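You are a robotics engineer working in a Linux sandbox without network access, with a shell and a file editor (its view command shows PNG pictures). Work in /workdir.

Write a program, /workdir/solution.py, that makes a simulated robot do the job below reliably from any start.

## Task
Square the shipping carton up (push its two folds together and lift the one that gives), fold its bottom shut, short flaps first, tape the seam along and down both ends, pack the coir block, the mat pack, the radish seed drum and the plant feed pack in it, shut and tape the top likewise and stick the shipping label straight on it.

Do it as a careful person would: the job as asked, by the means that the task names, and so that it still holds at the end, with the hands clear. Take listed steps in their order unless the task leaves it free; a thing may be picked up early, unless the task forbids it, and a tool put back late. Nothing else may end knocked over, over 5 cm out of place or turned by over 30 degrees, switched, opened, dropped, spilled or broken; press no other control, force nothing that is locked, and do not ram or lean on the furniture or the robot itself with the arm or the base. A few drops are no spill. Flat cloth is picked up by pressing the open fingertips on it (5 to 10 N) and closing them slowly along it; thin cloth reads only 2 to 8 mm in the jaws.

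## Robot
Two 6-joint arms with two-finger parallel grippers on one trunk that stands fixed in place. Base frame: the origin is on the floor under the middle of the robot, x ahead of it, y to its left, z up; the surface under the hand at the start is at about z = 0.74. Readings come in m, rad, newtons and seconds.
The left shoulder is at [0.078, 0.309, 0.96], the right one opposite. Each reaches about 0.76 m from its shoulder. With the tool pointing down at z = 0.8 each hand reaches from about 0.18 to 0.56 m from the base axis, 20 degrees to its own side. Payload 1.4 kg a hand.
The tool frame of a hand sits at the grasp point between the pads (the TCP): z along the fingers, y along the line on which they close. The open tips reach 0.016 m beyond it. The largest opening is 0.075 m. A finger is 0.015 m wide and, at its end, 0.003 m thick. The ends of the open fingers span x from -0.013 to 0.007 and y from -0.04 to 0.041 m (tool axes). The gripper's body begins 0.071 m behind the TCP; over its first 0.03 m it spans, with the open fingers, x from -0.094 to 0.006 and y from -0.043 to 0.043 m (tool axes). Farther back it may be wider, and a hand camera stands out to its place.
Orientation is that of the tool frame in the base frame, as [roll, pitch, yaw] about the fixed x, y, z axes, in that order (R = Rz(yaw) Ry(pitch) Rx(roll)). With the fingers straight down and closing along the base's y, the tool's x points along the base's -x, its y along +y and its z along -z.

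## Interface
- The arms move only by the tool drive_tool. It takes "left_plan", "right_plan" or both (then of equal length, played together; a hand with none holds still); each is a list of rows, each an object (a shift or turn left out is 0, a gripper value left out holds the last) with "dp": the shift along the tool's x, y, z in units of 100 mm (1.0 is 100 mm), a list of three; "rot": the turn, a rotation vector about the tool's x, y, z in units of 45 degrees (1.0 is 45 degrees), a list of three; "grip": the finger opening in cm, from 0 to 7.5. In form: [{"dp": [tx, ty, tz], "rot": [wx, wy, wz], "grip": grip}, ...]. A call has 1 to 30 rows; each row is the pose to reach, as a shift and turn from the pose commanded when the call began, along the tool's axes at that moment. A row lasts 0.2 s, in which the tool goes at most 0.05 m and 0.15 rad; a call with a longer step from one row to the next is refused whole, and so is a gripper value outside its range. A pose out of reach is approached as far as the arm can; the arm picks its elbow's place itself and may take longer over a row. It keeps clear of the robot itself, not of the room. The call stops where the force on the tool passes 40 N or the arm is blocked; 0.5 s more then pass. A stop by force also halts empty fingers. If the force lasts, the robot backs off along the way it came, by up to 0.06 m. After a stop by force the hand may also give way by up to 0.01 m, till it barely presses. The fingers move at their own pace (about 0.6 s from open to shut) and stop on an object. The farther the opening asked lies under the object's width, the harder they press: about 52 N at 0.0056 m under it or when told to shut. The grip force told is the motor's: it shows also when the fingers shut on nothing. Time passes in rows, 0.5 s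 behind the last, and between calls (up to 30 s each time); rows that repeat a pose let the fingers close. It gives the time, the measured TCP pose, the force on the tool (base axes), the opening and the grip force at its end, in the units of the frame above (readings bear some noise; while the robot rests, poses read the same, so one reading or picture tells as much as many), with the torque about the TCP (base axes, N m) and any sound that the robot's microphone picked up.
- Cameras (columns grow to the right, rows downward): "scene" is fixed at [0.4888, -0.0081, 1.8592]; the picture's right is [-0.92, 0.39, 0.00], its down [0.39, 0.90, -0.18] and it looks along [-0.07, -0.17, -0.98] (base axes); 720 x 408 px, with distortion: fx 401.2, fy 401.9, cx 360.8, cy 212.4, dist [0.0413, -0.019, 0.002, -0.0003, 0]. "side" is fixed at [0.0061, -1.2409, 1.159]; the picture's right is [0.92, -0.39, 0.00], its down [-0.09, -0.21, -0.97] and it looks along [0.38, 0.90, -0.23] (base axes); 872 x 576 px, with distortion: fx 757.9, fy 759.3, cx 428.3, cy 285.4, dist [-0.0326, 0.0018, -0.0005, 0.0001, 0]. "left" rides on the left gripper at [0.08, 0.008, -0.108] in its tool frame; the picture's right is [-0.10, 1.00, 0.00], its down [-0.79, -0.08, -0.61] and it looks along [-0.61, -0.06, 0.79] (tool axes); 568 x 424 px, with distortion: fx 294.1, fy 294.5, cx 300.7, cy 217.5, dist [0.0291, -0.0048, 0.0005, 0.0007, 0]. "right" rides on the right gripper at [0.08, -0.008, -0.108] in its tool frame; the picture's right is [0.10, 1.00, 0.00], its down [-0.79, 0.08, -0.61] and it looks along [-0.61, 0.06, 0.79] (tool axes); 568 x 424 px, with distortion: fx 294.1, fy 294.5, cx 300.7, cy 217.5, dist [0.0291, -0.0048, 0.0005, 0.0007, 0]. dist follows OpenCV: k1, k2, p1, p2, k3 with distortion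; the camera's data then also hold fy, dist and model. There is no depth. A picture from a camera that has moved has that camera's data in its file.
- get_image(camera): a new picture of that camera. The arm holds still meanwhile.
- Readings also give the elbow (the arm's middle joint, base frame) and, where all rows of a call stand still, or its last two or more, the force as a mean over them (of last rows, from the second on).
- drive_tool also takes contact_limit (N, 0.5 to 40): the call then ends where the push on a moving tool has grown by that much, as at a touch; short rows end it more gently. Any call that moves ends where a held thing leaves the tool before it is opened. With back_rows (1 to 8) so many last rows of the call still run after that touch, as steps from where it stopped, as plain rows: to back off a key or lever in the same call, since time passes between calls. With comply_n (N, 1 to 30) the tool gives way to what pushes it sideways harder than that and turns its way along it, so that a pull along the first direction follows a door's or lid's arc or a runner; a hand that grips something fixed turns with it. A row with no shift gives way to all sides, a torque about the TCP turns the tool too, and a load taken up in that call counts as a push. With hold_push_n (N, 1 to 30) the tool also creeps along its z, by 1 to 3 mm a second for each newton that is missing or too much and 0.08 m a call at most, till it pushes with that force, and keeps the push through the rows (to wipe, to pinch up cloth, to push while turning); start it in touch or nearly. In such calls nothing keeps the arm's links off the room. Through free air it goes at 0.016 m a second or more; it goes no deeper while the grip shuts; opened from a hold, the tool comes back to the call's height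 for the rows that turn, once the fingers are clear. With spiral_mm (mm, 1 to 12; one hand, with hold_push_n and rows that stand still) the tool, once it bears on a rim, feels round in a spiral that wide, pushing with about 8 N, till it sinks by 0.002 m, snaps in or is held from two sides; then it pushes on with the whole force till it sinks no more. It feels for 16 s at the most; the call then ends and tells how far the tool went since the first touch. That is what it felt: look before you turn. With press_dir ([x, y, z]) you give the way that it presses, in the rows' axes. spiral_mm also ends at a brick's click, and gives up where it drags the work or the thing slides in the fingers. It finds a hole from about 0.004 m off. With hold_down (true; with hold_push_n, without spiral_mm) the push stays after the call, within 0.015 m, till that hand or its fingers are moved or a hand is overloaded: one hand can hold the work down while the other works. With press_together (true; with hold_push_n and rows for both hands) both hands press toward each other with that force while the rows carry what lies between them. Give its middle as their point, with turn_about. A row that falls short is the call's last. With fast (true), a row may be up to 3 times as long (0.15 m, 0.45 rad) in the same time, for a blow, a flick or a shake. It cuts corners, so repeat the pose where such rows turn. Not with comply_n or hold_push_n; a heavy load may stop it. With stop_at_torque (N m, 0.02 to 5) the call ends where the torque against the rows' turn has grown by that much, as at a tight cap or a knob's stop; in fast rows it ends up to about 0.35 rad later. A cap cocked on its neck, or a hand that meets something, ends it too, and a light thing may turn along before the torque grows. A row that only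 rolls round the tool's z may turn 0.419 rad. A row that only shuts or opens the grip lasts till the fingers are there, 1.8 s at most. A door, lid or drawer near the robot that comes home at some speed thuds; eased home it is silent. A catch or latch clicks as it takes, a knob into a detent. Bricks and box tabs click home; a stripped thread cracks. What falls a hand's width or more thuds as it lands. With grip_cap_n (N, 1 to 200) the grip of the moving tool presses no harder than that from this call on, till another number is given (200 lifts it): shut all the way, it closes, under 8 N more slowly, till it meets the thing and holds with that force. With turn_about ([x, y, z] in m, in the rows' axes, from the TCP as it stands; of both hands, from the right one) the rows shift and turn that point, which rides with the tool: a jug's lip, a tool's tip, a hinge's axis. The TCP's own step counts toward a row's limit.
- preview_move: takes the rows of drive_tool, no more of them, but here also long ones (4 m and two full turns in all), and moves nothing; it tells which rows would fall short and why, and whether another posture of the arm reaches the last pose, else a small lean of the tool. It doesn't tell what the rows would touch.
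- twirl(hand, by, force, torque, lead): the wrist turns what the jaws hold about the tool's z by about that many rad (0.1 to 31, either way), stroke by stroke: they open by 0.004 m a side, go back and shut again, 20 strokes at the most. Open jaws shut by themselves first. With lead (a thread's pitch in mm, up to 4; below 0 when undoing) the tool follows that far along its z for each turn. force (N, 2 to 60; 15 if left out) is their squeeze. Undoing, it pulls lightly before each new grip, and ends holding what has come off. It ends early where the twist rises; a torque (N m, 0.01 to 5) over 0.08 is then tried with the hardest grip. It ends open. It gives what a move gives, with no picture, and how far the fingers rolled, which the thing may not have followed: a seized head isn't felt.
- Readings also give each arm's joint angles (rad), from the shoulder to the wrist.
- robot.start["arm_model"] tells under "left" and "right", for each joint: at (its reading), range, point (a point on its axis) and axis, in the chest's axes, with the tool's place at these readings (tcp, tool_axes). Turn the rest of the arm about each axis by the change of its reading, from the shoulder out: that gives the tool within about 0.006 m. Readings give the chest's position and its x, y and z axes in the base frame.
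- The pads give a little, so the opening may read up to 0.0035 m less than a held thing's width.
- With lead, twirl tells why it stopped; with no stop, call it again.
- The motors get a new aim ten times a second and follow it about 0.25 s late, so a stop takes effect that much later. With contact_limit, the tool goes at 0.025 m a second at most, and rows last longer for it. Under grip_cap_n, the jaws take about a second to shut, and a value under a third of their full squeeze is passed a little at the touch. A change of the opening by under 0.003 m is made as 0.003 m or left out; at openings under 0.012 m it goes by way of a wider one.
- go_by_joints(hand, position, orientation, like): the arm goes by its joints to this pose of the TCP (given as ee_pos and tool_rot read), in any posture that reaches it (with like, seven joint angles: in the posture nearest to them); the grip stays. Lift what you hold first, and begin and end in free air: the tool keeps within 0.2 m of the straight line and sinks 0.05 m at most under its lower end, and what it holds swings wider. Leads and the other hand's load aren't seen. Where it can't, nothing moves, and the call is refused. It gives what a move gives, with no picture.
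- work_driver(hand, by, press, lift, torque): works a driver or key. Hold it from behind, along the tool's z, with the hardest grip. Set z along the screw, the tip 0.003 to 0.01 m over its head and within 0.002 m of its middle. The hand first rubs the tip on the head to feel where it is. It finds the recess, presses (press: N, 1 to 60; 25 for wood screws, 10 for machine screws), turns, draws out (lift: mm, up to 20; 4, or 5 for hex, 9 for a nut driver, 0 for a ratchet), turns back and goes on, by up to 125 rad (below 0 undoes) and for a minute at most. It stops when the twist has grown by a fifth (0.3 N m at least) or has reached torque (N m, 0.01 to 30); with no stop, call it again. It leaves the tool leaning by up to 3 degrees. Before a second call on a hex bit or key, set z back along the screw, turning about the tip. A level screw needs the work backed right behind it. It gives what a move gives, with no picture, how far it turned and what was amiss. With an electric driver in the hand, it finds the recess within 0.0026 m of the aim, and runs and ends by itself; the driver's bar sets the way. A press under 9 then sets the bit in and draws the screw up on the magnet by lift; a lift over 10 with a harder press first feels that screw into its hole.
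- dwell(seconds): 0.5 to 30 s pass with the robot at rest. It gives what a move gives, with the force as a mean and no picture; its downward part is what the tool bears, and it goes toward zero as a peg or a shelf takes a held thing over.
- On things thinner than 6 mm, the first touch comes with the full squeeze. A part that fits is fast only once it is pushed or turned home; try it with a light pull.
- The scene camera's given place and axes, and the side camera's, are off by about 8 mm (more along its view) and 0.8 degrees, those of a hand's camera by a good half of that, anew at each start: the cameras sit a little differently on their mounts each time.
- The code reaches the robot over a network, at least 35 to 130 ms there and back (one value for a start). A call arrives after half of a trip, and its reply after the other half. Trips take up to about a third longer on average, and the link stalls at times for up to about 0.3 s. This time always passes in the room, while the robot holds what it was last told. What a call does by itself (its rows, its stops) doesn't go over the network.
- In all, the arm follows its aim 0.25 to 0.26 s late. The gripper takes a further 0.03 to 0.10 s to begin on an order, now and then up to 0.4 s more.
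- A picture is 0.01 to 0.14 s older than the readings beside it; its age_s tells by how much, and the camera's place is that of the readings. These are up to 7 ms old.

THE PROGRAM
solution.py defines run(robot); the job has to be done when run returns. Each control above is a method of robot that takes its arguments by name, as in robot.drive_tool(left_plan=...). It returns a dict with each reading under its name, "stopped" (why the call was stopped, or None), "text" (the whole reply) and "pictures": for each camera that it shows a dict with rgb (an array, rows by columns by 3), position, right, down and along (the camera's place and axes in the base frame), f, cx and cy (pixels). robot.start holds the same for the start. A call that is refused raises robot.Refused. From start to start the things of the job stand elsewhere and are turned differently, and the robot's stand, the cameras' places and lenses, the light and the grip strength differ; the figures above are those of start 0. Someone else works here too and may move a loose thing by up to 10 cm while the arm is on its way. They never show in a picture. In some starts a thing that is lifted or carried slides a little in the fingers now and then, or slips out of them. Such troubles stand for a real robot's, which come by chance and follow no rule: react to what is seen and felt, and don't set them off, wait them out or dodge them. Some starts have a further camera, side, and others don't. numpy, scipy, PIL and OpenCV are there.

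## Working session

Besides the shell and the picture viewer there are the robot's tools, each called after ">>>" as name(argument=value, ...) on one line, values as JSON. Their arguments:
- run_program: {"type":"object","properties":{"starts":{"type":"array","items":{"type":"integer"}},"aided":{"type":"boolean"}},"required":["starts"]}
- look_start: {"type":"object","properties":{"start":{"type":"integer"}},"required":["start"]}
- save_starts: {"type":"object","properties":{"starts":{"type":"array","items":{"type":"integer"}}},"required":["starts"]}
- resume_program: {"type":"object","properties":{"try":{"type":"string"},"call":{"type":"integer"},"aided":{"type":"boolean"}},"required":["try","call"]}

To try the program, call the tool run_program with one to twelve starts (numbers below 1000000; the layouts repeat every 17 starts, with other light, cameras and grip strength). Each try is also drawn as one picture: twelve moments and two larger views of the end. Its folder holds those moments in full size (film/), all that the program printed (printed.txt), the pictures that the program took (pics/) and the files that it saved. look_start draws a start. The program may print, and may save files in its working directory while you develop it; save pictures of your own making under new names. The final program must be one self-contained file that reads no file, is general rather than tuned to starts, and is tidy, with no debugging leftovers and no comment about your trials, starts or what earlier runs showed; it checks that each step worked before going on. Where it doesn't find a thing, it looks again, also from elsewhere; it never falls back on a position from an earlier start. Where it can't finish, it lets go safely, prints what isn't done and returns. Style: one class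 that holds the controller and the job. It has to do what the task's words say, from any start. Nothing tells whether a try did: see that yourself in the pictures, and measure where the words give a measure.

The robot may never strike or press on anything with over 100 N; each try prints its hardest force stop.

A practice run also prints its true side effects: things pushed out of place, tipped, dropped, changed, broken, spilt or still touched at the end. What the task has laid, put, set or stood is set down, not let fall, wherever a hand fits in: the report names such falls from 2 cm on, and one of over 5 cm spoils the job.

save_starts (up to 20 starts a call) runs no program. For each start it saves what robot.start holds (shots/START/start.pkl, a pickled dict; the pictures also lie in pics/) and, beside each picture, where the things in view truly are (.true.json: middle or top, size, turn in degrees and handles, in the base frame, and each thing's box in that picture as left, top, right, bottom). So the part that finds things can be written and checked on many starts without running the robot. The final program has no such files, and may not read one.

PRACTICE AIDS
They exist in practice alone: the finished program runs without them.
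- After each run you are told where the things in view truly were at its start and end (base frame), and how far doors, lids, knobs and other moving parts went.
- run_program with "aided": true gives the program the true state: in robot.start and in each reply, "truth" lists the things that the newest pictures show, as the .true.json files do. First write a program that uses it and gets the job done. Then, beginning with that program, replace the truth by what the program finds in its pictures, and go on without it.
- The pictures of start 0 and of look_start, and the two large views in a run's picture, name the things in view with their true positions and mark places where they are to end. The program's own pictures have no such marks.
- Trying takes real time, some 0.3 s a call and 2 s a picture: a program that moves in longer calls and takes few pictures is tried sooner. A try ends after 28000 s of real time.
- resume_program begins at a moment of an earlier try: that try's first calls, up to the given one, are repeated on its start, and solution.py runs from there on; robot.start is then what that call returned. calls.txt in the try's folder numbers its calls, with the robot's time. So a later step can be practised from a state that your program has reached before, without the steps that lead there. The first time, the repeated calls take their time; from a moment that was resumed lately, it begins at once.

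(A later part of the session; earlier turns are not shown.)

```bash
sleep 120; cat /tmp/a1 /tmp/a2; uptime; ps aux | grep b.py | head -3; echo $OMP_NUM_THREADS $OPENBLAS_NUM_THREADS; head -5 /workdir/all21
```

```text
   fold [12.0, 12.0] 4.523
   fold [34.0, 34.0] 4.545
   fold [55.0, 55.0] 4.568
   fold [77.0, 77.0] 4.59
   fold [99.0, 99.0] 4.613
   fold [121.0, 121.0] 4.635
   fold [142.0, 142.0] 4.658
   carry left 35 0 0.925 0.261 0.122 [0.425, -0.03, 0.865]
   fold [12.0, 12.0] 6.523
   fold [34.0, 34.0] 6.545
   fold [55.0, 55.0] 6.568
   fold [77.0, 77.0] 6.59
   fold [92.0, 92.0] 6.613
   hover [0.0, -0.0, -0.011]
   landed [0.085, -0.0, 0.006]
   hover [-0.011, -0.0, 0.0]
   landed [0.113, -0.0, -0.047]
   roll -0.172 [0.121, 0.0, -0.047] [0.0, -0.0, -0.0] 0,0,0 
   roll -0.154 [0.121, 0.0, -0.029] [0.0, -0.0, -0.0] 0,0,0 
   roll -0.14 [0.121, 0.0, -0.015] [0.0, -0.0, -0.0] 0,0,0 
   roll -0.136 [0.121, 0.0, -0.011] [0.0, -0.0, -0.0] 0,0,0 
   hover [0.0, -0.0, -0.011]
   landed [0.091, -0.0, 0.006]
   roll -0.091 [0.091, 0.0, 0.014] [0.0, -0.0, 0.0] 0,0,0 
   roll -0.067 [0.067, -0.0, 0.014] [0.0, -0.0, 0.0] 0,0,0 
   roll -0.053 [0.053, 0.0, 0.014] [0.0, -0.0, 0.0] 0,0,0 
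   roll -0.04 [0.04, -0.0, 0.014] [0.0, 0.0, 0.0] 0,0,0 
   roll -0.04 [0.04, 0.0, 0.014] [0.0, -0.0, 0.0] 0,0,0 
   roll -0.016 [0.016, -0.0, 0.014] [0.0, 0.0, 0.0] 0,0,0 
   roll 0.008 [-0.008, -0.0, 0.014] [0.0, 0.0, 0.0] 0,0,0 
   roll 0.032 [-0.032, -0.0, 0.014] [0.0, 0.0, 0.0] 0,0,0 
   roll 0.056 [-0.056, 0.0, 0.014] [0.0, 0.0, 0.0] 0,0,0 
   roll 0.074 [-0.074, 0.0, 0.014] [0.0, 0.0, 0.0] 0,0,0 
   roll 0.088 [-0.088, -0.0, 0.014] [0.0, 0.0, 0.0] 0,0,0 
   roll 0.091 [-0.091, 0.0, 0.014] [0.0, 0.0, 0.0] 0,0,0 
   hover [0.011, 0.0, -0.0]
   landed [-0.113, 0.0, -0.018]
   roll 0.145 [-0.121, -0.0, -0.02] [0.0, 0.0, -0.0] 0,0,0 
   roll 0.159 [-0.12, -0.0, -0.034] [0.0, 0.0, -0.0] 0,0,0 
   roll 0.161 [-0.121, 0.0, -0.036] [0.0, -0.0, 0.0] 0,0,0 
   roll 0.171 [-0.12, -0.0, -0.046] [0.0, 0.0, 0.0] 0,0,0 
   check tape False 38 7.5    
turn [70] [10] [10] 0.091 0.044 [0.085, -0.228, 0.97] [10] 0.145 0.017
   fold [12.0, 12.0] 4.523
   fold [34.0, 34.0] 4.545
   fold [55.0, 55.0] 4.568
   fold [77.0, 77.0] 4.59
   fold [99.0, 99.0] 4.613
   fold [121.0, 121.0] 4.635
   fold [142.0, 142.0] 4.658
   carry left 35 0 0.857 0.325 0.116 [0.41, -0.03, 0.865]
   fold [12.0, 12.0] 6.523
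   fold [34.0, 34.0] 6.545
   fold [55.0, 55.0] 6.568
   fold [77.0, 77.0] 6.59
   fold [92.0, 92.0] 6.613
   hover [0.0, 0.0, -0.011]
   landed [0.085, -0.0, 0.006]
   hover [-0.011, -0.0, 0.0]
   landed [0.112, -0.0, -0.047]
   roll -0.172 [0.12, 0.0, -0.047] [0.0, -0.0, -0.0] 0,0,0 
   roll -0.154 [0.12, 0.0, -0.029] [0.0, -0.0, -0.0] 0,0,0 
   roll -0.14 [0.12, 0.0, -0.015] [0.0, -0.0, -0.0] 0,0,0 
   roll -0.136 [0.12, 0.0, -0.011] [0.0, -0.0, -0.0] 0,0,0 
   hover [0.0, 0.0, -0.011]
   landed [0.091, 0.0, 0.006]
   roll -0.091 [0.091, 0.0, 0.014] [-0.0, -0.0, 0.0] 0,0,0 
   roll -0.067 [0.067, -0.0, 0.014] [0.0, 0.0, 0.0] 0,0,0 
   roll -0.053 [0.053, -0.0, 0.014] [0.0, 0.0, 0.0] 0,0,0 
   roll -0.04 [0.04, -0.0, 0.014] [0.0, 0.0, 0.0] 0,0,0 
   roll -0.04 [0.04, -0.0, 0.014] [0.0, 0.0, 0.0] 0,0,0 
   roll -0.016 [0.016, -0.0, 0.014] [0.0, 0.0, 0.0] 0,0,0 
   roll 0.008 [-0.008, -0.0, 0.014] [0.0, 0.0, 0.0] 0,0,0 
   roll 0.032 [-0.032, -0.0, 0.014] [-0.0, 0.0, 0.0] 0,0,0 
   roll 0.056 [-0.056, -0.0, 0.014] [-0.0, 0.0, 0.0] 0,0,0 
   roll 0.074 [-0.074, -0.0, 0.014] [0.0, 0.0, 0.0] 0,0,0 
   roll 0.088 [-0.088, -0.0, 0.014] [0.0, 0.0, 0.0] 0,0,0 
   roll 0.091 [-0.091, 0.0, 0.014] [0.0, 0.0, 0.0] 0,0,0 
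   hover [0.011, -0.0, 0.0]
   landed [-0.113, 0.0, -0.018]
   roll 0.145 [-0.12, -0.0, -0.02] [0.0, 0.0, 0.0] 0,0,0 
   roll 0.159 [-0.12, 0.0, -0.034] [0.0, 0.0, 0.0] 0,0,0 
   roll 0.161 [-0.12, -0.0, -0.036] [0.0, 0.0, 0.0] 0,0,0 
   roll 0.171 [-0.121, 0.0, -0.046] [-0.0, -0.0, -0.0] 0,0,0 
   check tape False 38 7.5    
turn [75] [10] [10] 0.087 0.041 [0.326, -0.192, 0.925] [10] 0.176 0.015
turn [60] [10] [25] 0.123 0.028 [-0.168, -0.045, 0.985] [20] 0.143 0.017
   carry left 30 1 0.887 0.251 0.111 [0.41, -0.03, 0.79]
   fold [12.0, 12.0] 4.523
   fold [34.0, 34.0] 4.545
   fold [55.0, 55.0] 4.568
   fold [77.0, 77.0] 4.59
   fold [99.0, 99.0] 4.613
   fold [121.0, 121.0] 4.635
   fold [142.0, 142.0] 4.658
   carry left 30 1 0.727 0.455 0.106 [0.41, -0.03, 0.79]
   fold [12.0, 12.0] 6.523
   fold [34.0, 34.0] 6.545
   fold [55.0, 55.0] 6.568
   fold [77.0, 77.0] 6.59
   fold [92.0, 92.0] 6.613
   hover [0.0, 0.0, -0.011]
   landed [0.085, 0.0, 0.006]
   hover [-0.011, 0.0, 0.0]
   landed [0.112, -0.0, -0.047]
   roll -0.172 [0.12, -0.0, -0.047] [-0.0, 0.0, 0.0] 0,0,0 
   roll -0.154 [0.12, 0.0, -0.029] [0.0, 0.0, -0.0] 0,0,0 
   roll -0.14 [0.12, 0.0, -0.015] [0.0, -0.0, -0.0] 0,0,0 
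   roll -0.136 [0.12, 0.0, -0.011] [0.0, -0.0, -0.0] 0,0,0 
   hover [0.0, 0.0, -0.011]
   landed [0.091, 0.0, 0.006]
   roll -0.091 [0.091, 0.0, 0.014] [-0.0, -0.0, 0.0] 0,0,0 
   roll -0.067 [0.067, -0.0, 0.014] [0.0, 0.0, 0.0] 0,0,0 
   roll -0.053 [0.053, -0.0, 0.014] [0.0, 0.0, 0.0] 0,0,0 
   roll -0.04 [0.04, 0.0, 0.014] [0.0, 0.0, 0.0] 0,0,0 
   roll -0.04 [0.04, -0.0, 0.014] [0.0, 0.0, 0.0] 0,0,0 
   roll -0.016 [0.016, -0.0, 0.014] [0.0, 0.0, 0.0] 0,0,0 
   roll 0.008 [-0.008, -0.0, 0.014] [0.0, 0.0, 0.0] 0,0,0 
   roll 0.032 [-0.032, 0.0, 0.014] [-0.0, 0.0, 0.0] 0,0,0 
   roll 0.056 [-0.056, -0.0, 0.014] [-0.0, 0.0, 0.0] 0,0,0 
   roll 0.074 [-0.074, -0.0, 0.014] [-0.0, 0.0, 0.0] 0,0,0 
   roll 0.088 [-0.087, 0.0, 0.014] [-0.0, -0.0, 0.0] 0,0,0 
   roll 0.091 [-0.091, -0.0, 0.014] [-0.0, 0.0, 0.0] 0,0,0 
   hover [0.011, 0.0, 0.0]
   landed [-0.113, 0.0, -0.018]
   roll 0.145 [-0.12, -0.0, -0.02] [0.0, 0.0, 0.0] 0,0,0 
   roll 0.159 [-0.121, 0.0, -0.034] [0.0, -0.0, 0.0] 0,0,0 
   roll 0.161 [-0.12, -0.0, -0.036] [0.0, 0.0, 0.0] 0,0,0 
   roll 0.171 [-0.12, 0.0, -0.046] [0.0, 0.0, 0.0] 0,0,0 
   check tape False 38 7.5    
   fold [12.0, 12.0] 4.523
   fold [34.0, 34.0] 4.545
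   fold [55.0, 55.0] 4.568
   fold [77.0, 77.0] 4.59
   fold [99.0, 99.0] 4.613
   fold [121.0, 121.0] 4.635
   fold [142.0, 142.0] 4.658
   carry left 40 0 1.007 0.425 0.122 [0.44, -0.03, 0.865]
   fold [12.0, 12.0] 6.523
   fold [34.0, 34.0] 6.545
   fold [55.0, 55.0] 6.568
   fold [77.0, 77.0] 6.59
   fold [92.0, 92.0] 6.613
   hover [0.0, 0.0, -0.011]
   landed [0.085, 0.0, 0.006]
   hover [-0.011, 0.0, 0.0]
   landed [0.112, -0.0, -0.047]
   roll -0.172 [0.12, 0.0, -0.047] [0.0, -0.0, -0.0] 0,0,0 
   roll -0.154 [0.12, -0.0, -0.029] [0.0, -0.0, -0.0] 0,0,0 
   roll -0.14 [0.12, -0.0, -0.015] [0.0, -0.0, -0.0] 0,0,0 
   roll -0.136 [0.12, 0.0, -0.011] [0.0, -0.0, -0.0] 0,0,0 
   hover [-0.0, 0.0, -0.011]
   landed [0.091, 0.0, 0.006]
   roll -0.091 [0.091, 0.0, 0.014] [-0.0, -0.0, 0.0] 0,0,0 
   roll -0.067 [0.067, 0.0, 0.014] [-0.0, -0.0, 0.0] 0,0,0 
   roll -0.053 [0.053, -0.0, 0.014] [0.0, -0.0, 0.0] 0,0,0 
   roll -0.04 [0.04, 0.0, 0.014] [0.0, -0.0, 0.0] 0,0,0 
   roll -0.04 [0.04, -0.0, 0.014] [0.0, 0.0, 0.0] 0,0,0 
   roll -0.016 [0.016, 0.0, 0.014] [0.0, 0.0, 0.0] 0,0,0 
   roll 0.008 [-0.008, 0.0, 0.014] [0.0, 0.0, 0.0] 0,0,0 
   roll 0.032 [-0.032, -0.0, 0.014] [0.0, 0.0, 0.0] 0,0,0 
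   roll 0.056 [-0.056, -0.0, 0.014] [0.0, 0.0, 0.0] 0,0,0 
   roll 0.074 [-0.074, 0.0, 0.014] [0.0, -0.0, 0.0] 0,0,0 
   roll 0.088 [-0.087, -0.0, 0.014] [0.0, 0.0, 0.0] 0,0,0 
   roll 0.091 [-0.091, 0.0, 0.014] [0.0, -0.0, 0.0] 0,0,0 
   hover [0.011, 0.0, 0.0]
   landed [-0.113, 0.0, -0.018]
   roll 0.145 [-0.12, 0.0, -0.02] [0.0, -0.0, 0.0] 0,0,0 
   roll 0.159 [-0.121, 0.0, -0.034] [0.0, -0.0, 0.0] 0,0,0 
   roll 0.161 [-0.121, 0.0, -0.036] [0.0, -0.0, 0.0] 0,0,0 
   roll 0.171 [-0.121, 0.0, -0.046] [-0.0, -0.0, -0.0] 0,0,0 
   check tape False 38 7.5    
turn [60] [12] [10] 0.111 0.054 [0.326, -0.192, 0.925] [10] 0.169 0.013
turn [55] [10] [25] 0.151 0.03 [-0.155, -0.188, 0.97] [20] 0.179 0.007
   carry left 35 1 0.912 0.315 0.117 [0.44, -0.03, 0.79]
   fold [12.0, 12.0] 4.523
   fold [34.0, 34.0] 4.545
   fold [55.0, 55.0] 4.568
   fold [77.0, 77.0] 4.59
   fold [99.0, 99.0] 4.613
   fold [121.0, 121.0] 4.635
   fold [142.0, 142.0] 4.658
   carry left 30 1 0.727 0.305 0.127 [0.44, -0.03, 0.79]
   fold [12.0, 12.0] 6.523
   fold [34.0, 34.0] 6.545
   fold [55.0, 55.0] 6.568
   fold [77.0, 77.0] 6.59
   fold [92.0, 92.0] 6.613
   hover [0.0, 0.0, -0.011]
   landed [0.085, 0.0, 0.006]
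   hover [-0.011, 0.0, -0.0]
   landed [0.112, -0.0, -0.047]
   roll -0.172 [0.12, -0.0, -0.047] [-0.0, 0.0, 0.0] 0,0,0 
   roll -0.154 [0.12, 0.0, -0.029] [-0.0, 0.0, 0.0] 0,0,0 
   roll -0.14 [0.12, -0.0, -0.015] [-0.0, 0.0, 0.0] 0,0,0 
   roll -0.136 [0.12, 0.0, -0.011] [-0.0, 0.0, 0.0] 0,0,0 
   hover [-0.0, -0.0, -0.011]
   landed [0.091, 0.0, 0.006]
   roll -0.091 [0.091, 0.0, 0.014] [-0.0, -0.0, 0.0] 0,0,0 
   roll -0.067 [0.067, -0.0, 0.014] [0.0, 0.0, 0.0] 0,0,0 
   roll -0.053 [0.053, 0.0, 0.014] [0.0, 0.0, 0.0] 0,0,0 
   roll -0.04 [0.04, 0.0, 0.014] [0.0, 0.0, 0.0] 0,0,0 
   roll -0.04 [0.04, -0.0, 0.014] [0.0, 0.0, 0.0] 0,0,0 
   roll -0.016 [0.016, 0.0, 0.014] [0.0, 0.0, 0.0] 0,0,0 
   roll 0.008 [-0.008, -0.0, 0.014] [0.0, 0.0, 0.0] 0,0,0 
   roll 0.032 [-0.032, 0.0, 0.014] [0.0, 0.0, 0.0] 0,0,0 
   roll 0.056 [-0.056, 0.0, 0.014] [0.0, 0.0, 0.0] 0,0,0 
   roll 0.074 [-0.074, 0.0, 0.014] [0.0, -0.0, 0.0] 0,0,0 
   roll 0.088 [-0.087, -0.0, 0.014] [0.0, -0.0, 0.0] 0,0,0 
   roll 0.091 [-0.091, 0.0, 0.014] [0.0, -0.0, 0.0] 0,0,0 
   hover [0.011, 0.0, -0.0]
   landed [-0.112, 0.0, -0.018]
   roll 0.145 [-0.121, 0.0, -0.02] [0.0, -0.0, -0.0] 0,0,0 
   roll 0.159 [-0.121, 0.0, -0.034] [0.0, -0.0, -0.0] 0,0,0 
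   roll 0.161 [-0.121, 0.0, -0.036] [0.0, -0.0, -0.0] 0,0,0 
   roll 0.171 [-0.121, -0.0, -0.046] [0.0, -0.0, -0.0] 0,0,0 
   check tape False 38 7.5    
   fold [12.0, 12.0] 4.523
   fold [34.0, 34.0] 4.545
   fold [55.0, 55.0] 4.568
   fold [77.0, 77.0] 4.59
   fold [99.0, 99.0] 4.613
   fold [121.0, 121.0] 4.635
   fold [142.0, 142.0] 4.658
   carry left 35 0 0.829 0.349 0.122 [0.425, -0.03, 0.865]
   fold [12.0, 12.0] 6.523
   fold [34.0, 34.0] 6.545
   fold [55.0, 55.0] 6.568
   fold [77.0, 77.0] 6.59
   fold [92.0, 92.0] 6.613
   hover [0.0, 0.0, -0.011]
   landed [0.085, 0.0, 0.006]
   hover [-0.011, -0.0, -0.0]
   landed [0.113, 0.0, -0.047]
   roll -0.172 [0.121, 0.0, -0.047] [0.0, -0.0, -0.0] 0,0,0 
   roll -0.154 [0.121, 0.0, -0.029] [-0.0, -0.0, 0.0] 0,0,0 
   roll -0.14 [0.121, 0.0, -0.015] [-0.0, -0.0, 0.0] 0,0,0 
   roll -0.136 [0.121, 0.0, -0.011] [-0.0, -0.0, 0.0] 0,0,0 
   hover [-0.0, -0.0, -0.011]
   landed [0.091, 0.0, 0.006]
   roll -0.091 [0.091, 0.0, 0.014] [-0.0, -0.0, 0.0] 0,0,0 
   roll -0.067 [0.067, -0.0, 0.014] [-0.0, -0.0, 0.0] 0,0,0 
   roll -0.053 [0.053, -0.0, 0.014] [-0.0, -0.0, 0.0] 0,0,0 
   roll -0.04 [0.04, -0.0, 0.014] [-0.0, 0.0, 0.0] 0,0,0 
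   roll -0.04 [0.04, -0.0, 0.014] [-0.0, 0.0, 0.0] 0,0,0 
   roll -0.016 [0.016, 0.0, 0.014] [-0.0, -0.0, 0.0] 0,0,0 
   roll 0.008 [-0.008, 0.0, 0.014] [-0.0, -0.0, 0.0] 0,0,0 
   roll 0.032 [-0.032, -0.0, 0.014] [-0.0, -0.0, 0.0] 0,0,0 
   roll 0.056 [-0.056, 0.0, 0.014] [-0.0, -0.0, 0.0] 0,0,0 
   roll 0.074 [-0.074, -0.0, 0.014] [-0.0, -0.0, 0.0] 0,0,0 
   roll 0.088 [-0.088, -0.0, 0.014] [-0.0, 0.0, 0.0] 0,0,0 
   roll 0.091 [-0.091, 0.0, 0.014] [0.0, 0.0, 0.0] 0,0,0 
   hover [0.011, -0.0, 0.0]
   landed [-0.112, 0.0, -0.018]
   roll 0.145 [-0.121, -0.0, -0.02] [0.0, 0.0, 0.0] 0,0,0 
   roll 0.159 [-0.121, -0.0, -0.034] [0.0, 0.0, 0.0] 0,0,0 
   roll 0.161 [-0.121, -0.0, -0.036] [0.0, 0.0, 0.0] 0,0,0 
   roll 0.171 [-0.12, -0.0, -0.046] [0.0, 0.0, 0.0] 0,0,0 
   check tape False 38 7.5    
turn [75] [12] [10] 0.123 0.046 [0.393, -0.257, 0.883] [10] 0.317 0.018
turn [65] [12] [10] 0.175 0.016 [-0.101, -0.222, 0.97] [20] 0.144 0.009
   carry left 30 1 0.808 0.265 0.12 [0.425, -0.03, 0.79]
   fold [12.0, 12.0] 4.523
   fold [34.0, 34.0] 4.545
   fold [55.0, 55.0] 4.568
   fold [77.0, 77.0] 4.59
   fold [99.0, 99.0] 4.613
   fold [121.0, 121.0] 4.635
   fold [142.0, 142.0] 4.658
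   carry left 30 1 0.699 0.466 0.116 [0.425, -0.03, 0.79]
   fold [12.0, 12.0] 6.523
   fold [34.0, 34.0] 6.545
   fold [55.0, 55.0] 6.568
   fold [77.0, 77.0] 6.59
   fold [92.0, 92.0] 6.613
   hover [-0.0, -0.0, -0.011]
   landed [0.085, -0.0, 0.006]
   hover [-0.011, -0.0, -0.0]
   landed [0.113, 0.0, -0.047]
   roll -0.172 [0.121, -0.0, -0.047] [0.0, 0.0, -0.0] 0,0,0 
   roll -0.154 [0.121, 0.0, -0.029] [0.0, -0.0, -0.0] 0,0,0 
   roll -0.14 [0.121, -0.0, -0.015] [0.0, -0.0, -0.0] 0,0,0 
   roll -0.136 [0.121, 0.0, -0.011] [0.0, -0.0, -0.0] 0,0,0 
   hover [0.0, -0.0, -0.011]
   landed [0.091, -0.0, 0.006]
   roll -0.091 [0.091, 0.0, 0.014] [-0.0, -0.0, 0.0] 0,0,0 
   roll -0.067 [0.067, -0.0, 0.014] [-0.0, -0.0, 0.0] 0,0,0 
   roll -0.053 [0.053, 0.0, 0.014] [-0.0, -0.0, 0.0] 0,0,0 
   roll -0.04 [0.04, -0.0, 0.014] [-0.0, -0.0, 0.0] 0,0,0 
   roll -0.04 [0.04, -0.0, 0.014] [-0.0, 0.0, 0.0] 0,0,0 
   roll -0.016 [0.016, -0.0, 0.014] [0.0, 0.0, 0.0] 0,0,0 
   roll 0.008 [-0.008, -0.0, 0.014] [0.0, 0.0, 0.0] 0,0,0 
   roll 0.032 [-0.032, 0.0, 0.014] [0.0, 0.0, 0.0] 0,0,0 
   roll 0.056 [-0.056, 0.0, 0.014] [0.0, 0.0, 0.0] 0,0,0 
   roll 0.074 [-0.074, 0.0, 0.014] [0.0, 0.0, 0.0] 0,0,0 
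   roll 0.088 [-0.088, 0.0, 0.014] [0.0, 0.0, 0.0] 0,0,0 
   roll 0.091 [-0.091, 0.0, 0.014] [0.0, -0.0, 0.0] 0,0,0 
   hover [0.011, 0.0, -0.0]
   landed [-0.112, 0.0, -0.018]
   roll 0.145 [-0.12, -0.0, -0.02] [0.0, 0.0, 0.0] 0,0,0 
   roll 0.159 [-0.121, 0.0, -0.034] [0.0, 0.0, 0.0] 0,0,0 
   roll 0.161 [-0.121, -0.0, -0.036] [0.0, 0.0, 0.0] 0,0,0 
   roll 0.171 [-0.121, -0.0, -0.046] [0.0, 0.0, 0.0] 0,0,0 
   check tape False 38 7.5    
   fold [12.0, 12.0] 4.523
   fold [34.0, 34.0] 4.545
   fold [55.0, 55.0] 4.568
   fold [77.0, 77.0] 4.59
   fold [99.0, 99.0] 4.613
   fold [121.0, 121.0] 4.635
   fold [142.0, 142.0] 4.658
   carry left 40 0 1.034 0.385 0.116 [0.425, -0.03, 0.865]
   fold [12.0, 12.0] 6.523
   fold [34.0, 34.0] 6.545
   fold [55.0, 55.0] 6.568
   fold [77.0, 77.0] 6.59
   fold [92.0, 92.0] 6.613
   hover [-0.0, -0.0, -0.011]
   landed [0.085, 0.0, 0.006]
   hover [-0.011, -0.0, 0.0]
   landed [0.113, -0.0, -0.047]
   roll -0.172 [0.12, -0.0, -0.047] [0.0, 0.0, -0.0] 0,0,0 
   roll -0.154 [0.121, -0.0, -0.029] [0.0, 0.0, -0.0] 0,0,0 
   roll -0.14 [0.121, -0.0, -0.015] [0.0, 0.0, -0.0] 0,0,0 
   roll -0.136 [0.121, 0.0, -0.011] [0.0, 0.0, -0.0] 0,0,0 
   hover [0.0, -0.0, -0.011]
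   landed [0.091, -0.0, 0.006]
   roll -0.091 [0.091, 0.0, 0.014] [0.0, -0.0, 0.0] 0,0,0 
   roll -0.067 [0.067, -0.0, 0.014] [0.0, -0.0, 0.0] 0,0,0 
   roll -0.053 [0.053, -0.0, 0.014] [0.0, 0.0, 0.0] 0,0,0 
   roll -0.04 [0.04, 0.0, 0.014] [0.0, 0.0, 0.0] 0,0,0 
   roll -0.04 [0.04, -0.0, 0.014] [0.0, 0.0, 0.0] 0,0,0 
   roll -0.016 [0.016, -0.0, 0.014] [0.0, 0.0, 0.0] 0,0,0 
   roll 0.008 [-0.008, 0.0, 0.014] [-0.0, 0.0, 0.0] 0,0,0 
   roll 0.032 [-0.032, 0.0, 0.014] [0.0, 0.0, 0.0] 0,0,0 
   roll 0.056 [-0.056, -0.0, 0.014] [0.0, 0.0, 0.0] 0,0,0 
   roll 0.074 [-0.073, 0.0, 0.014] [-0.0, 0.0, 0.0] 0,0,0 
   roll 0.088 [-0.087, -0.0, 0.014] [-0.0, 0.0, 0.0] 0,0,0 
< truncated lines 339-48701 >
...7 [0.067, 0.0, 0.014] [0.0, -0.0, 0.0] 0,0,0 
   roll -0.053 [0.053, -0.0, 0.014] [0.0, -0.0, 0.0] 0,0,0 
   roll -0.04 [0.04, 0.0, 0.014] [0.0, -0.0, 0.0] 0,0,0 
   fold [12.0, 12.0] 4.523
   fold [34.0, 34.0] 4.545
   fold [55.0, 55.0] 4.568
   fold [77.0, 77.0] 4.59
   fold [99.0, 99.0] 4.613
   fold [121.0, 121.0] 4.635
   fold [142.0, 142.0] 4.658
   carry left 60 0 1.712 0.37 0.079 [0.425, -0.21, 0.857]
   fold [12.0, 12.0] 6.523
   fold [34.0, 34.0] 6.545
   fold [55.0, 55.0] 6.568
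   fold [77.0, 77.0] 6.59
   fold [92.0, 92.0] 6.613
   hover [0.0, -0.0, -0.011]
   landed [0.085, 0.0, 0.006]
   hover [-0.011, -0.0, -0.0]
   landed [0.113, 0.0, -0.047]
   roll -0.172 [0.121, -0.0, -0.047] [0.0, 0.0, -0.0] 0,0,0 
   roll -0.154 [0.12, -0.0, -0.029] [0.0, 0.0, -0.0] 0,0,0 
   roll -0.14 [0.12, -0.0, -0.015] [0.0, 0.0, -0.0] 0,0,0 
   roll -0.136 [0.12, -0.0, -0.011] [0.0, 0.0, -0.0] 0,0,0 
   hover [0.0, -0.0, -0.011]
   landed [0.091, 0.0, 0.006]
   roll -0.091 [0.091, -0.0, 0.014] [-0.0, 0.0, 0.0] 0,0,0 
   roll -0.067 [0.067, -0.0, 0.014] [0.0, 0.0, 0.0] 0,0,0 
   roll -0.053 [0.053, 0.0, 0.014] [0.0, 0.0, 0.0] 0,0,0 
   roll -0.04 [0.04, 0.0, 0.014] [0.0, 0.0, 0.0] 0,0,0 
   fold [12.0, 12.0] 4.523
   fold [34.0, 34.0] 4.545
   fold [55.0, 55.0] 4.568
   fold [77.0, 77.0] 4.59
   fold [99.0, 99.0] 4.613
   fold [121.0, 121.0] 4.635
   fold [142.0, 142.0] 4.658
   carry right 25 1 2.032 0.142 0.157 [0.425, -0.21, 0.857]
   fold [12.0, 12.0] 6.523
   fold [34.0, 34.0] 6.545
   fold [55.0, 55.0] 6.568
   fold [77.0, 77.0] 6.59
   fold [92.0, 92.0] 6.613
   hover [0.0, -0.0, -0.011]
   landed [0.085, 0.0, 0.006]
   hover [-0.011, -0.0, 0.0]
   landed [0.113, 0.0, -0.047]
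   roll -0.172 [0.121, 0.0, -0.047] [0.0, -0.0, -0.0] 0,0,0 
   roll -0.154 [0.121, 0.0, -0.029] [0.0, -0.0, -0.0] 0,0,0 
   roll -0.14 [0.121, 0.0, -0.015] [0.0, -0.0, -0.0] 0,0,0 
   roll -0.136 [0.121, 0.0, -0.011] [0.0, -0.0, -0.0] 0,0,0 
   hover [-0.0, -0.0, -0.011]
   landed [0.091, 0.0, 0.006]
   roll -0.091 [0.091, 0.0, 0.014] [-0.0, -0.0, 0.0] 0,0,0 
   roll -0.067 [0.067, -0.0, 0.014] [0.0, 0.0, 0.0] 0,0,0 
   roll -0.053 [0.053, -0.0, 0.014] [-0.0, 0.0, 0.0] 0,0,0 
   roll -0.04 [0.04, -0.0, 0.014] [-0.0, 0.0, 0.0] 0,0,0 
   fold [12.0, 12.0] 4.523
   fold [34.0, 34.0] 4.545
   fold [55.0, 55.0] 4.568
   fold [77.0, 77.0] 4.59
   fold [99.0, 99.0] 4.613
   fold [121.0, 121.0] 4.635
   fold [142.0, 142.0] 4.658
   carry left 55 0 1.64 0.24 0.075 [0.41, -0.21, 0.857]
   fold [12.0, 12.0] 6.523
   fold [34.0, 34.0] 6.545
   fold [55.0, 55.0] 6.568
   fold [77.0, 77.0] 6.59
   fold [92.0, 92.0] 6.613
   hover [0.0, 0.0, -0.011]
   landed [0.085, 0.0, 0.006]
   hover [-0.011, 0.0, -0.0]
   landed [0.112, 0.0, -0.047]
   roll -0.172 [0.12, -0.0, -0.047] [0.0, 0.0, -0.0] 0,0,0 
   roll -0.154 [0.12, 0.0, -0.029] [0.0, 0.0, -0.0] 0,0,0 
   roll -0.14 [0.12, 0.0, -0.015] [0.0, 0.0, -0.0] 0,0,0 
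   roll -0.136 [0.12, -0.0, -0.011] [0.0, 0.0, -0.0] 0,0,0 
   hover [0.0, 0.0, -0.011]
   landed [0.091, 0.0, 0.006]
   roll -0.091 [0.091, -0.0, 0.014] [-0.0, 0.0, 0.0] 0,0,0 
   roll -0.067 [0.067, 0.0, 0.014] [-0.0, -0.0, 0.0] 0,0,0 
   roll -0.053 [0.053, 0.0, 0.014] [-0.0, -0.0, 0.0] 0,0,0 
   roll -0.04 [0.04, 0.0, 0.014] [-0.0, -0.0, 0.0] 0,0,0 
   fold [12.0, 12.0] 4.523
   fold [34.0, 34.0] 4.545
   fold [55.0, 55.0] 4.568
   fold [77.0, 77.0] 4.59
   fold [99.0, 99.0] 4.613
   fold [121.0, 121.0] 4.635
   fold [142.0, 142.0] 4.658
   carry right 25 1 1.925 0.15 0.143 [0.41, -0.21, 0.857]
   fold [12.0, 12.0] 6.523
   fold [34.0, 34.0] 6.545
   fold [55.0, 55.0] 6.568
   fold [77.0, 77.0] 6.59
   fold [92.0, 92.0] 6.613
   hover [0.0, -0.0, -0.011]
   landed [0.085, 0.0, 0.006]
   hover [-0.011, -0.0, 0.0]
   landed [0.112, 0.0, -0.047]
   roll -0.172 [0.121, 0.0, -0.047] [0.0, -0.0, -0.0] 0,0,0 
   roll -0.154 [0.12, -0.0, -0.029] [0.0, -0.0, -0.0] 0,0,0 
   roll -0.14 [0.12, -0.0, -0.015] [0.0, 0.0, -0.0] 0,0,0 
   roll -0.136 [0.12, 0.0, -0.011] [0.0, -0.0, -0.0] 0,0,0 
   hover [-0.0, 0.0, -0.011]
   landed [0.091, 0.0, 0.006]
   roll -0.091 [0.091, -0.0, 0.014] [0.0, 0.0, 0.0] 0,0,0 
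   roll -0.067 [0.067, 0.0, 0.014] [0.0, -0.0, 0.0] 0,0,0 
   roll -0.053 [0.053, 0.0, 0.014] [0.0, -0.0, 0.0] 0,0,0 
   roll -0.04 [0.04, 0.0, 0.014] [0.0, -0.0, 0.0] 0,0,0 
   roll -0.04 [0.04, -0.0, 0.014] [0.0, 0.0, 0.0] 0,0,0 
   roll -0.016 [0.016, -0.0, 0.014] [-0.0, 0.0, 0.0] 0,0,0 
   roll 0.008 [-0.008, -0.0, 0.014] [0.0, 0.0, 0.0] 0,0,0 
   roll 0.032 [-0.032, -0.0, 0.014] [0.0, 0.0, 0.0] 0,0,0 
   roll 0.056 [-0.056, 0.0, 0.014] [0.0, 0.0, 0.0] 0,0,0 
   roll 0.074 [-0.073, -0.0, 0.014] [-0.0, 0.0, 0.0] 0,0,0 
   roll 0.088 [-0.087, 0.0, 0.014] [-0.0, 0.0, 0.0] 0,0,0 
   roll 0.091 [-0.091, -0.0, 0.014] [-0.0, 0.0, 0.0] 0,0,0 
   hover [0.011, 0.0, 0.0]
   landed [-0.112, 0.0, -0.018]
   roll 0.145 [-0.12, -0.0, -0.02] [-0.0, 0.0, -0.0] 0,0,0 
   roll 0.159 [-0.121, 0.0, -0.034] [-0.0, 0.0, -0.0] 0,0,0 
   roll 0.161 [-0.121, -0.0, -0.036] [-0.0, 0.0, -0.0] 0,0,0 
   roll 0.171 [-0.121, 0.0, -0.046] [-0.0, -0.0, -0.0] 0,0,0 
   check tape False 38 7.5    
   fold [12.0, 12.0] 4.523
   fold [34.0, 34.0] 4.545
   fold [55.0, 55.0] 4.568
   fold [77.0, 77.0] 4.59
   fold [99.0, 99.0] 4.613
   fold [121.0, 121.0] 4.635
   fold [142.0, 142.0] 4.658
   carry left 60 0 1.712 0.319 0.086 [0.44, -0.21, 0.857]
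   fold [12.0, 12.0] 6.523
   fold [34.0, 34.0] 6.545
   fold [55.0, 55.0] 6.568
   fold [77.0, 77.0] 6.59
   fold [92.0, 92.0] 6.613
   hover [-0.0, 0.0, -0.011]
   landed [0.085, 0.0, 0.006]
   hover [-0.011, 0.0, 0.0]
   landed [0.112, 0.0, -0.047]
   roll -0.172 [0.121, 0.0, -0.047] [0.0, -0.0, -0.0] 0,0,0 
   roll -0.154 [0.12, -0.0, -0.029] [-0.0, -0.0, 0.0] 0,0,0 
   roll -0.14 [0.12, 0.0, -0.015] [-0.0, -0.0, 0.0] 0,0,0 
   roll -0.136 [0.12, 0.0, -0.011] [-0.0, -0.0, 0.0] 0,0,0 
   hover [0.0, 0.0, -0.011]
   landed [0.091, 0.0, 0.006]
   roll -0.091 [0.091, 0.0, 0.014] [-0.0, -0.0, 0.0] 0,0,0 
   roll -0.067 [0.067, 0.0, 0.014] [-0.0, -0.0, 0.0] 0,0,0 
   roll -0.053 [0.053, -0.0, 0.014] [-0.0, -0.0, 0.0] 0,0,0 
   roll -0.04 [0.04, -0.0, 0.014] [-0.0, -0.0, 0.0] 0,0,0 
   fold [12.0, 12.0] 4.523
   fold [34.0, 34.0] 4.545
   fold [55.0, 55.0] 4.568
   fold [77.0, 77.0] 4.59
   fold [99.0, 99.0] 4.613
   fold [121.0, 121.0] 4.635
   fold [142.0, 142.0] 4.658
   carry right 25 1 2.248 0.127 0.158 [0.44, -0.21, 0.857]
   fold [12.0, 12.0] 6.523
   fold [34.0, 34.0] 6.545
   fold [55.0, 55.0] 6.568
   fold [77.0, 77.0] 6.59
   fold [92.0, 92.0] 6.613
   hover [0.0, -0.0, -0.011]
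   landed [0.085, 0.0, 0.006]
   hover [-0.011, -0.0, 0.0]
   landed [0.112, 0.0, -0.047]
   roll -0.172 [0.121, 0.0, -0.047] [0.0, -0.0, 0.0] 0,0,0 
   roll -0.154 [0.12, -0.0, -0.029] [0.0, 0.0, 0.0] 0,0,0 
   roll -0.14 [0.12, -0.0, -0.015] [0.0, 0.0, 0.0] 0,0,0 
   roll -0.136 [0.12, -0.0, -0.011] [0.0, 0.0, -0.0] 0,0,0 
   hover [-0.0, 0.0, -0.011]
   landed [0.091, 0.0, 0.006]
   roll -0.091 [0.091, -0.0, 0.014] [0.0, 0.0, 0.0] 0,0,0 
   roll -0.067 [0.067, -0.0, 0.014] [-0.0, 0.0, 0.0] 0,0,0 
   roll -0.053 [0.053, -0.0, 0.014] [0.0, 0.0, 0.0] 0,0,0 
   roll -0.04 [0.04, -0.0, 0.014] [0.0, 0.0, 0.0] 0,0,0 
   work [0.44, -0.18] -36.0 9.168 -0.003 0.003 0.01 {'c': (0.012, 88, '440,-180,859'), 'r': 'lr tumble:1465', 'a': 'lr fold_pair:1499', 'g': 'rl guide_gun:1652'}
   carry left 60 1 6.875 0.211 0.008 [0.421, -0.156, 0.857]
   carry left 55 1 7.936 0.106 0.008 [0.421, -0.156, 0.857]
   carry left 60 1 4.553 0.151 0.023 [0.421, -0.156, 0.857]
   carry left 50 1 10.42 0.15 -0.002 [0.421, -0.156, 0.857]
   carry right 25 0 2.836 0.153 0.026 [0.411, -0.189, 0.857]
   carry left 55 1 7.361 0.139 0.008 [0.421, -0.156, 0.857]
   carry right 30 0 9.146 0.171 -0.001 [0.411, -0.189, 0.857]
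   carry left 65 1 5.87 0.074 0.027 [0.421, -0.156, 0.857]
   carry left 55 1 5.087 0.175 0.015 [0.421, -0.156, 0.857]
   carry right 30 0 2.255 0.244 0.024 [0.411, -0.189, 0.857]
   carry left 50 1 10.969 0.247 -0.005 [0.421, -0.156, 0.857]
   carry left 50 1 12.491 0.037 -0.002 [0.421, -0.156, 0.857]
   carry left 50 1 9.292 0.192 -0.0 [0.421, -0.156, 0.857]
   carry left 50 1 8.476 0.066 0.008 [0.421, -0.156, 0.857]
   carry right 30 0 1.999 0.244 0.033 [0.411, -0.189, 0.857]
   carry left 60 1 3.65 0.201 0.035 [0.421, -0.156, 0.857]
   carry right 25 0 9.72 0.153 -0.002 [0.411, -0.189, 0.857]
   carry right 25 0 5.932 0.153 0.008 [0.411, -0.189, 0.857]
   carry left 50 1 6.389 0.093 0.014 [0.421, -0.156, 0.857]
   carry left 55 1 6.641 0.224 0.007 [0.421, -0.156, 0.857]
   carry right 30 0 2.255 0.244 0.024 [0.411, -0.189, 0.857]
   carry left 65 1 15.808 0.186 -0.012 [0.421, -0.156, 0.857]
   carry left 50 1 12.086 0.133 -0.005 [0.421, -0.156, 0.857]
   carry left 55 1 11.376 0.309 -0.006 [0.421, -0.156, 0.857]
   carry left 55 1 4.265 0.131 0.034 [0.421, -0.156, 0.857]
   carry left 50 1 9.742 0.152 -0.0 [0.421, -0.156, 0.857]
   carry left 65 1 3.599 0.246 0.053 [0.421, -0.156, 0.857]
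   carry left 40 1 15.698 0.067 -0.004 [0.384, -0.109, 0.857]
   carry right 30 0 1.999 0.244 0.033 [0.411, -0.189, 0.857]
   carry right 25 0 7.428 0.153 0.004 [0.411, -0.189, 0.857]
   carry left 55 1 4.947 0.215 0.014 [0.421, -0.156, 0.857]
   carry left 50 1 6.916 0.166 0.007 [0.421, -0.156, 0.857]
   carry right 25 0 5.148 0.153 0.011 [0.411, -0.189, 0.857]
   carry left 55 1 8.413 0.324 0.001 [0.421, -0.156, 0.857]
   carry right 25 0 9.66 0.153 -0.002 [0.411, -0.189, 0.857]
   carry right 25 0 5.932 0.153 0.008 [0.411, -0.189, 0.857]
   carry left 60 1 3.885 0.178 0.047 [0.421, -0.156, 0.857]
   carry right 30 0 2.255 0.244 0.024 [0.411, -0.189, 0.857]
   carry right 30 0 2.75 0.178 0.025 [0.411, -0.189, 0.857]
   carry left 70 1 14.523 0.252 -0.01 [0.421, -0.156, 0.857]
   carry left 55 1 5.673 0.147 0.014 [0.421, -0.156, 0.857]
   carry left 55 1 11.869 0.195 -0.006 [0.421, -0.156, 0.857]
   carry left 60 1 3.276 0.249 0.03 [0.421, -0.156, 0.857]
   carry right 35 0 1.993 0.328 0.029 [0.411, -0.189, 0.857]
   carry left 45 1 10.27 0.111 -0.0 [0.421, -0.156, 0.857]
   carry left 55 1 6.185 0.321 0.008 [0.421, -0.156, 0.857]
   carry right 10 0 17.345 0.071 -0.009 [0.354, -0.207, 0.857]
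   carry right 30 0 7.157 0.244 0.002 [0.411, -0.189, 0.857]
   carry left 50 1 8.281 0.269 0.001 [0.421, -0.156, 0.857]
   carry right 30 0 2.494 0.186 0.034 [0.411, -0.189, 0.857]
   carry left 45 1 8.266 0.065 0.008 [0.421, -0.156, 0.857]
   carry left 60 1 10.489 0.384 -0.003 [0.421, -0.156, 0.857]
   carry right 30 0 4.866 0.244 0.009 [0.411, -0.189, 0.857]
   carry right 35 0 1.99 0.328 0.036 [0.411, -0.189, 0.857]
   carry left 55 1 3.53 0.184 0.032 [0.421, -0.156, 0.857]
   carry right 25 0 8.483 0.153 0.001 [0.411, -0.189, 0.857]
   carry left 70 1 4.78 0.151 0.031 [0.421, -0.156, 0.857]
   carry left 50 1 6.655 0.084 0.013 [0.421, -0.156, 0.857]
   carry right 30 0 2.232 0.244 0.025 [0.411, -0.189, 0.857]
   carry right 30 0 2.255 0.244 0.024 [0.411, -0.189, 0.857]
   carry left 50 1 6.164 0.232 0.008 [0.421, -0.156, 0.857]
   carry left 60 1 4.274 0.318 0.017 [0.421, -0.156, 0.857]
   carry left 50 1 7.594 0.228 0.003 [0.421, -0.156, 0.857]
   carry right 35 0 1.993 0.328 0.029 [0.411, -0.189, 0.857]
   carry left 35 1 13.425 0.123 -0.002 [0.384, -0.109, 0.857]
   carry right 30 0 2.054 0.244 0.034 [0.411, -0.189, 0.857]
   carry left 60 1 10.532 0.269 -0.003 [0.421, -0.156, 0.857]
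   carry left 50 1 4.129 0.122 0.031 [0.421, -0.156, 0.857]
   carry left 45 1 8.986 0.158 0.001 [0.421, -0.156, 0.857]
   carry right 40 0 8.905 0.214 -0.001 [0.411, -0.189, 0.857]
   carry right 25 0 7.442 0.153 0.004 [0.411, -0.189, 0.857]
   carry right 35 0 1.99 0.328 0.036 [0.411, -0.189, 0.857]
   carry left 55 1 4.252 0.262 0.016 [0.421, -0.156, 0.857]
   carry right 30 0 4.866 0.244 0.009 [0.411, -0.189, 0.857]
   carry left 50 1 6.599 0.18 0.008 [0.421, -0.156, 0.857]
   carry right 25 0 4.616 0.153 0.014 [0.411, -0.189, 0.857]
   carry left 65 1 4.933 0.126 0.027 [0.421, -0.156, 0.857]
   carry left 50 1 7.366 0.32 0.003 [0.421, -0.156, 0.857]
   carry right 30 0 2.232 0.244 0.025 [0.411, -0.189, 0.857]
   carry left 55 1 5.177 0.338 0.011 [0.421, -0.156, 0.857]
   carry right 30 0 2.288 0.238 0.024 [0.411, -0.189, 0.857]
   carry right 35 0 1.993 0.328 0.029 [0.411, -0.189, 0.857]
   carry right 25 0 2.827 0.153 0.03 [0.411, -0.189, 0.857]
   carry right 35 0 2.046 0.308 0.032 [0.411, -0.189, 0.857]
   carry left 50 1 4.406 0.212 0.016 [0.421, -0.156, 0.857]
   carry left 50 1 5.023 0.247 0.011 [0.421, -0.156, 0.857]
   carry right 35 0 1.99 0.328 0.036 [0.411, -0.189, 0.857]
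   carry right 30 0 6.931 0.244 0.003 [0.411, -0.189, 0.857]
   carry right 30 0 4.866 0.244 0.009 [0.411, -0.189, 0.857]
   carry left 50 1 7.366 0.305 0.003 [0.421, -0.156, 0.857]
   carry left 45 1 6.747 0.148 0.008 [0.421, -0.156, 0.857]
   carry right 30 0 4.306 0.225 0.012 [0.411, -0.189, 0.857]
   carry right 30 0 2.232 0.244 0.025 [0.411, -0.189, 0.857]
   carry right 30 0 2.353 0.227 0.024 [0.411, -0.189, 0.857]
   carry left 50 1 5.765 0.104 0.016 [0.421, -0.156, 0.857]
   carry right 30 0 2.193 0.23 0.029 [0.411, -0.189, 0.857]
   carry left 50 1 4.897 0.32 0.011 [0.421, -0.156, 0.857]
   carry right 35 0 2.046 0.328 0.032 [0.411, -0.189, 0.857]
   carry right 35 0 1.993 0.328 0.029 [0.411, -0.189, 0.857]
   carry right 35 0 1.99 0.328 0.036 [0.411, -0.189, 0.857]
   carry right 30 0 4.195 0.244 0.012 [0.411, -0.189, 0.857]
   carry right 30 0 2.232 0.244 0.025 [0.411, -0.189, 0.857]
   carry left 50 1 5.265 0.209 0.011 [0.421, -0.156, 0.857]
   carry right 20 0 5.338 0.056 0.019 [0.411, -0.189, 0.857]
   carry right 30 0 2.113 0.244 0.029 [0.411, -0.189, 0.857]
   carry right 35 0 2.046 0.328 0.032 [0.411, -0.189, 0.857]
   carry right 35 0 1.993 0.321 0.029 [0.411, -0.189, 0.857]
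   carry left 45 0 2.323 0.176 0.031 [0.44, -0.18, 0.857]
   carry right 30 0 2.113 0.244 0.029 [0.411, -0.189, 0.857]
   carry right 35 0 2.046 0.328 0.032 [0.411, -0.189, 0.857]
   squaring [0.342, -0.331, 0.738] -118.921 0.0 1.474 0.211 0.007 0.136 {'r': 'l carry_carton:1416', 'g': 'lr bend:1340', 'a': 'l carry_carton:1423'}
   park True [0.1, -0.72, 0.761] -10.0 0.073 0.303 0.052
35 165 s [ 0.44 -0.18] -36.0 9.2 -3,3,10 lr tumble:1465 1.5    shift gun True [0.1, -0.72, 0.761] -10.0 [0.174, 0.0, -0.985] 0 0.04 0.824 0.013
 10:23:42 up 12:45,  0 users,  load average: 0.71, 1.35, 1.12
agent    19493  0.0  0.0   4320  2648 ?        S    10:23   0:00 grep b.py

#!/bin/bash
# dry-runs all arrangements
export OMP_NUM_THREADS=1 OPENBLAS_NUM_THREADS=1
export SOL=/tmp/drysol.py; cat src/[0-8]*.py dev.py $@ > $SOL; (./dry.py 0,2,4,6,8,10,12,14,16,28,35 > /tmp/o1 2>&1 & ./dry.py 1,3,5,7,9,11,13,15,23,32 > /tmp/o2 2>&1; wait); sort -n /tmp/o1 /tmp/o2 | grep -v "^While\|^The carton" | sed 's/real [0-9]* //; s/work_on:[0-9]* //g; s/do_job:[0-9]* //' | cut -c1-${CUT:-230}
for n in $(seq 0 16) 23 28 32 35; do grep ^NEAR /tmp/dry/$n/log.txt | python3 -c "
```

```bash
cd /workdir; sed -i 's/^def log(\*a): print(/def log(*a): QUIET or print(/' off.py; cat /tmp/a1 /tmp/a2 | grep -E "^[0-9]+ [0-9]+ s" | sed 's/shift gun//; s/0\./\./g; s/, /,/g; s/  */ /g' | cut -c1-150
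```

```text
0 147 s [ .425 -.06 ] -22.0 1.8 85,13,9 lr tumble:1465 .3 True [.42,-.66,.769] 3.0 [.174,.0,-.985] 0 .04 .198 .013
1 14 s [ .425 -.03 ] -29.0 1.0 118,17,9 lr tumble:1465 .3 True [.54,-.46,.768] 6.0 [.259,.0,-.966] 0 .093 .195 .019
2 63 s [ .425 -.03 ] -29.0 1.5 93,17,9 lr tumble:1465 5.5 True [.36,-.56,.764] 4.0 [.174,.0,-.985] 0 .04 .723 .013
3 14 s [ .425 -.03 ] -29.0 1.5 93,17,9 lr tumble:1465 .2 True [.5,-.54,.775] 5.0 [.174,.0,-.985] 0 .04 .28 .013
4 44 s [.44 . ] -27.0 1.0 122,13,9 lr tumble:1465 .0 True [.36,-.68,.766] 3.0 [.174,.0,-.985] 0 .04 .468 .013
5 12 s [ .425 -.03 ] -29.0 1.5 107,11,9 lr tumble:1465 .3 True [.38,-.54,.773] 4.0 [.174,.0,-.985] 0 .04 .792 .013
6 137 s [.44 . ] -27.0 1.6 122,9,9 lr tumble:1465 .3 True [.52,-.58,.776] 4.0 [.574,.0,-.819] 0 .49 .201 .04
7 30 s [ .44 -.03] -19.0 .8 132,26,9 lr tumble:1462 .3 
8 142 s [.41 . ] -17.0 2.0 123,8,9 r tumble:1457 1.0 True [.56,-.32,.778] 6.0 [.5,.0,-.866] 0 .36 .347 .035
9 69 s [.44 . ] -27.0 1.1 118,13,9 r tumble:1457 1.3 True [.52,-.4,.775] 6.0 [.423,.0,-.906] 0 .25 .35 .03
10 13 s [ .425 -.03 ] -29.0 1.5 93,17,9 lr tumble:1465 .2 True [.52,-.48,.775] 6.0 [.174,.0,-.985] 0 .04 .359 .013
11 13 s [ .425 -.03 ] -29.0 1.2 107,14,9 lr tumble:1465 .3 
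12 23 s [ .44 -.03] -19.0 .8 132,17,9 lr tumble:1462 .7 True [.44,-.6,.766] 6.0 [.174,.0,-.985] 0 .04 .403 .013
13 23 s [ .425 -.03 ] -29.0 1.2 107,13,9 lr tumble:1465 .5 True [.28,-.5,.773] 3.0 [.087,.0,-.996] 0 .946 .716 .007
14 23 s [ .44 -.03] -19.0 .9 125,17,9 lr tumble:1460 .3 True [.32,-.54,.763] 4.0 [.174,.0,-.985] 0 .04 .7 .013
15 51 s [.44 . ] -27.0 .9 122,15,9 lr tumble:1465 .5 True [.54,-.44,.774] 6.0 [.5,.0,-.866] 0 .36 .359 .035
16 30 s [ .44 -.03] -19.0 1.4 132,10,9 lr tumble:1462 .7 True [.5,-.5,.766] 5.0 [.174,.0,-.985] 0 .04 .456 .013
23 15 s [ .425 -.03 ] -29.0 1.0 118,17,9 lr tumble:1465 1.0 True [.5,-.5,.767] 5.0 [.174,.0,-.985] 0 .04 .455 .013
28 26 s [ .44 -.03] -29.0 1.1 108,16,9 lr tumble:1465 .3 
32 143 s [ .44 -.15] -41.0 3.3 44,13,9 r tumble:1457 .3 True [.24,-.74,.771] 3.0 [.174,.0,-.985] 0 .04 .414 .013
35 165 s [ .44 -.18] -36.0 9.2 -3,3,10 lr tumble:1465 1.5 True [.1,-.72,.761] -1.0 [.174,.0,-.985] 0 .04 .824 .013
```

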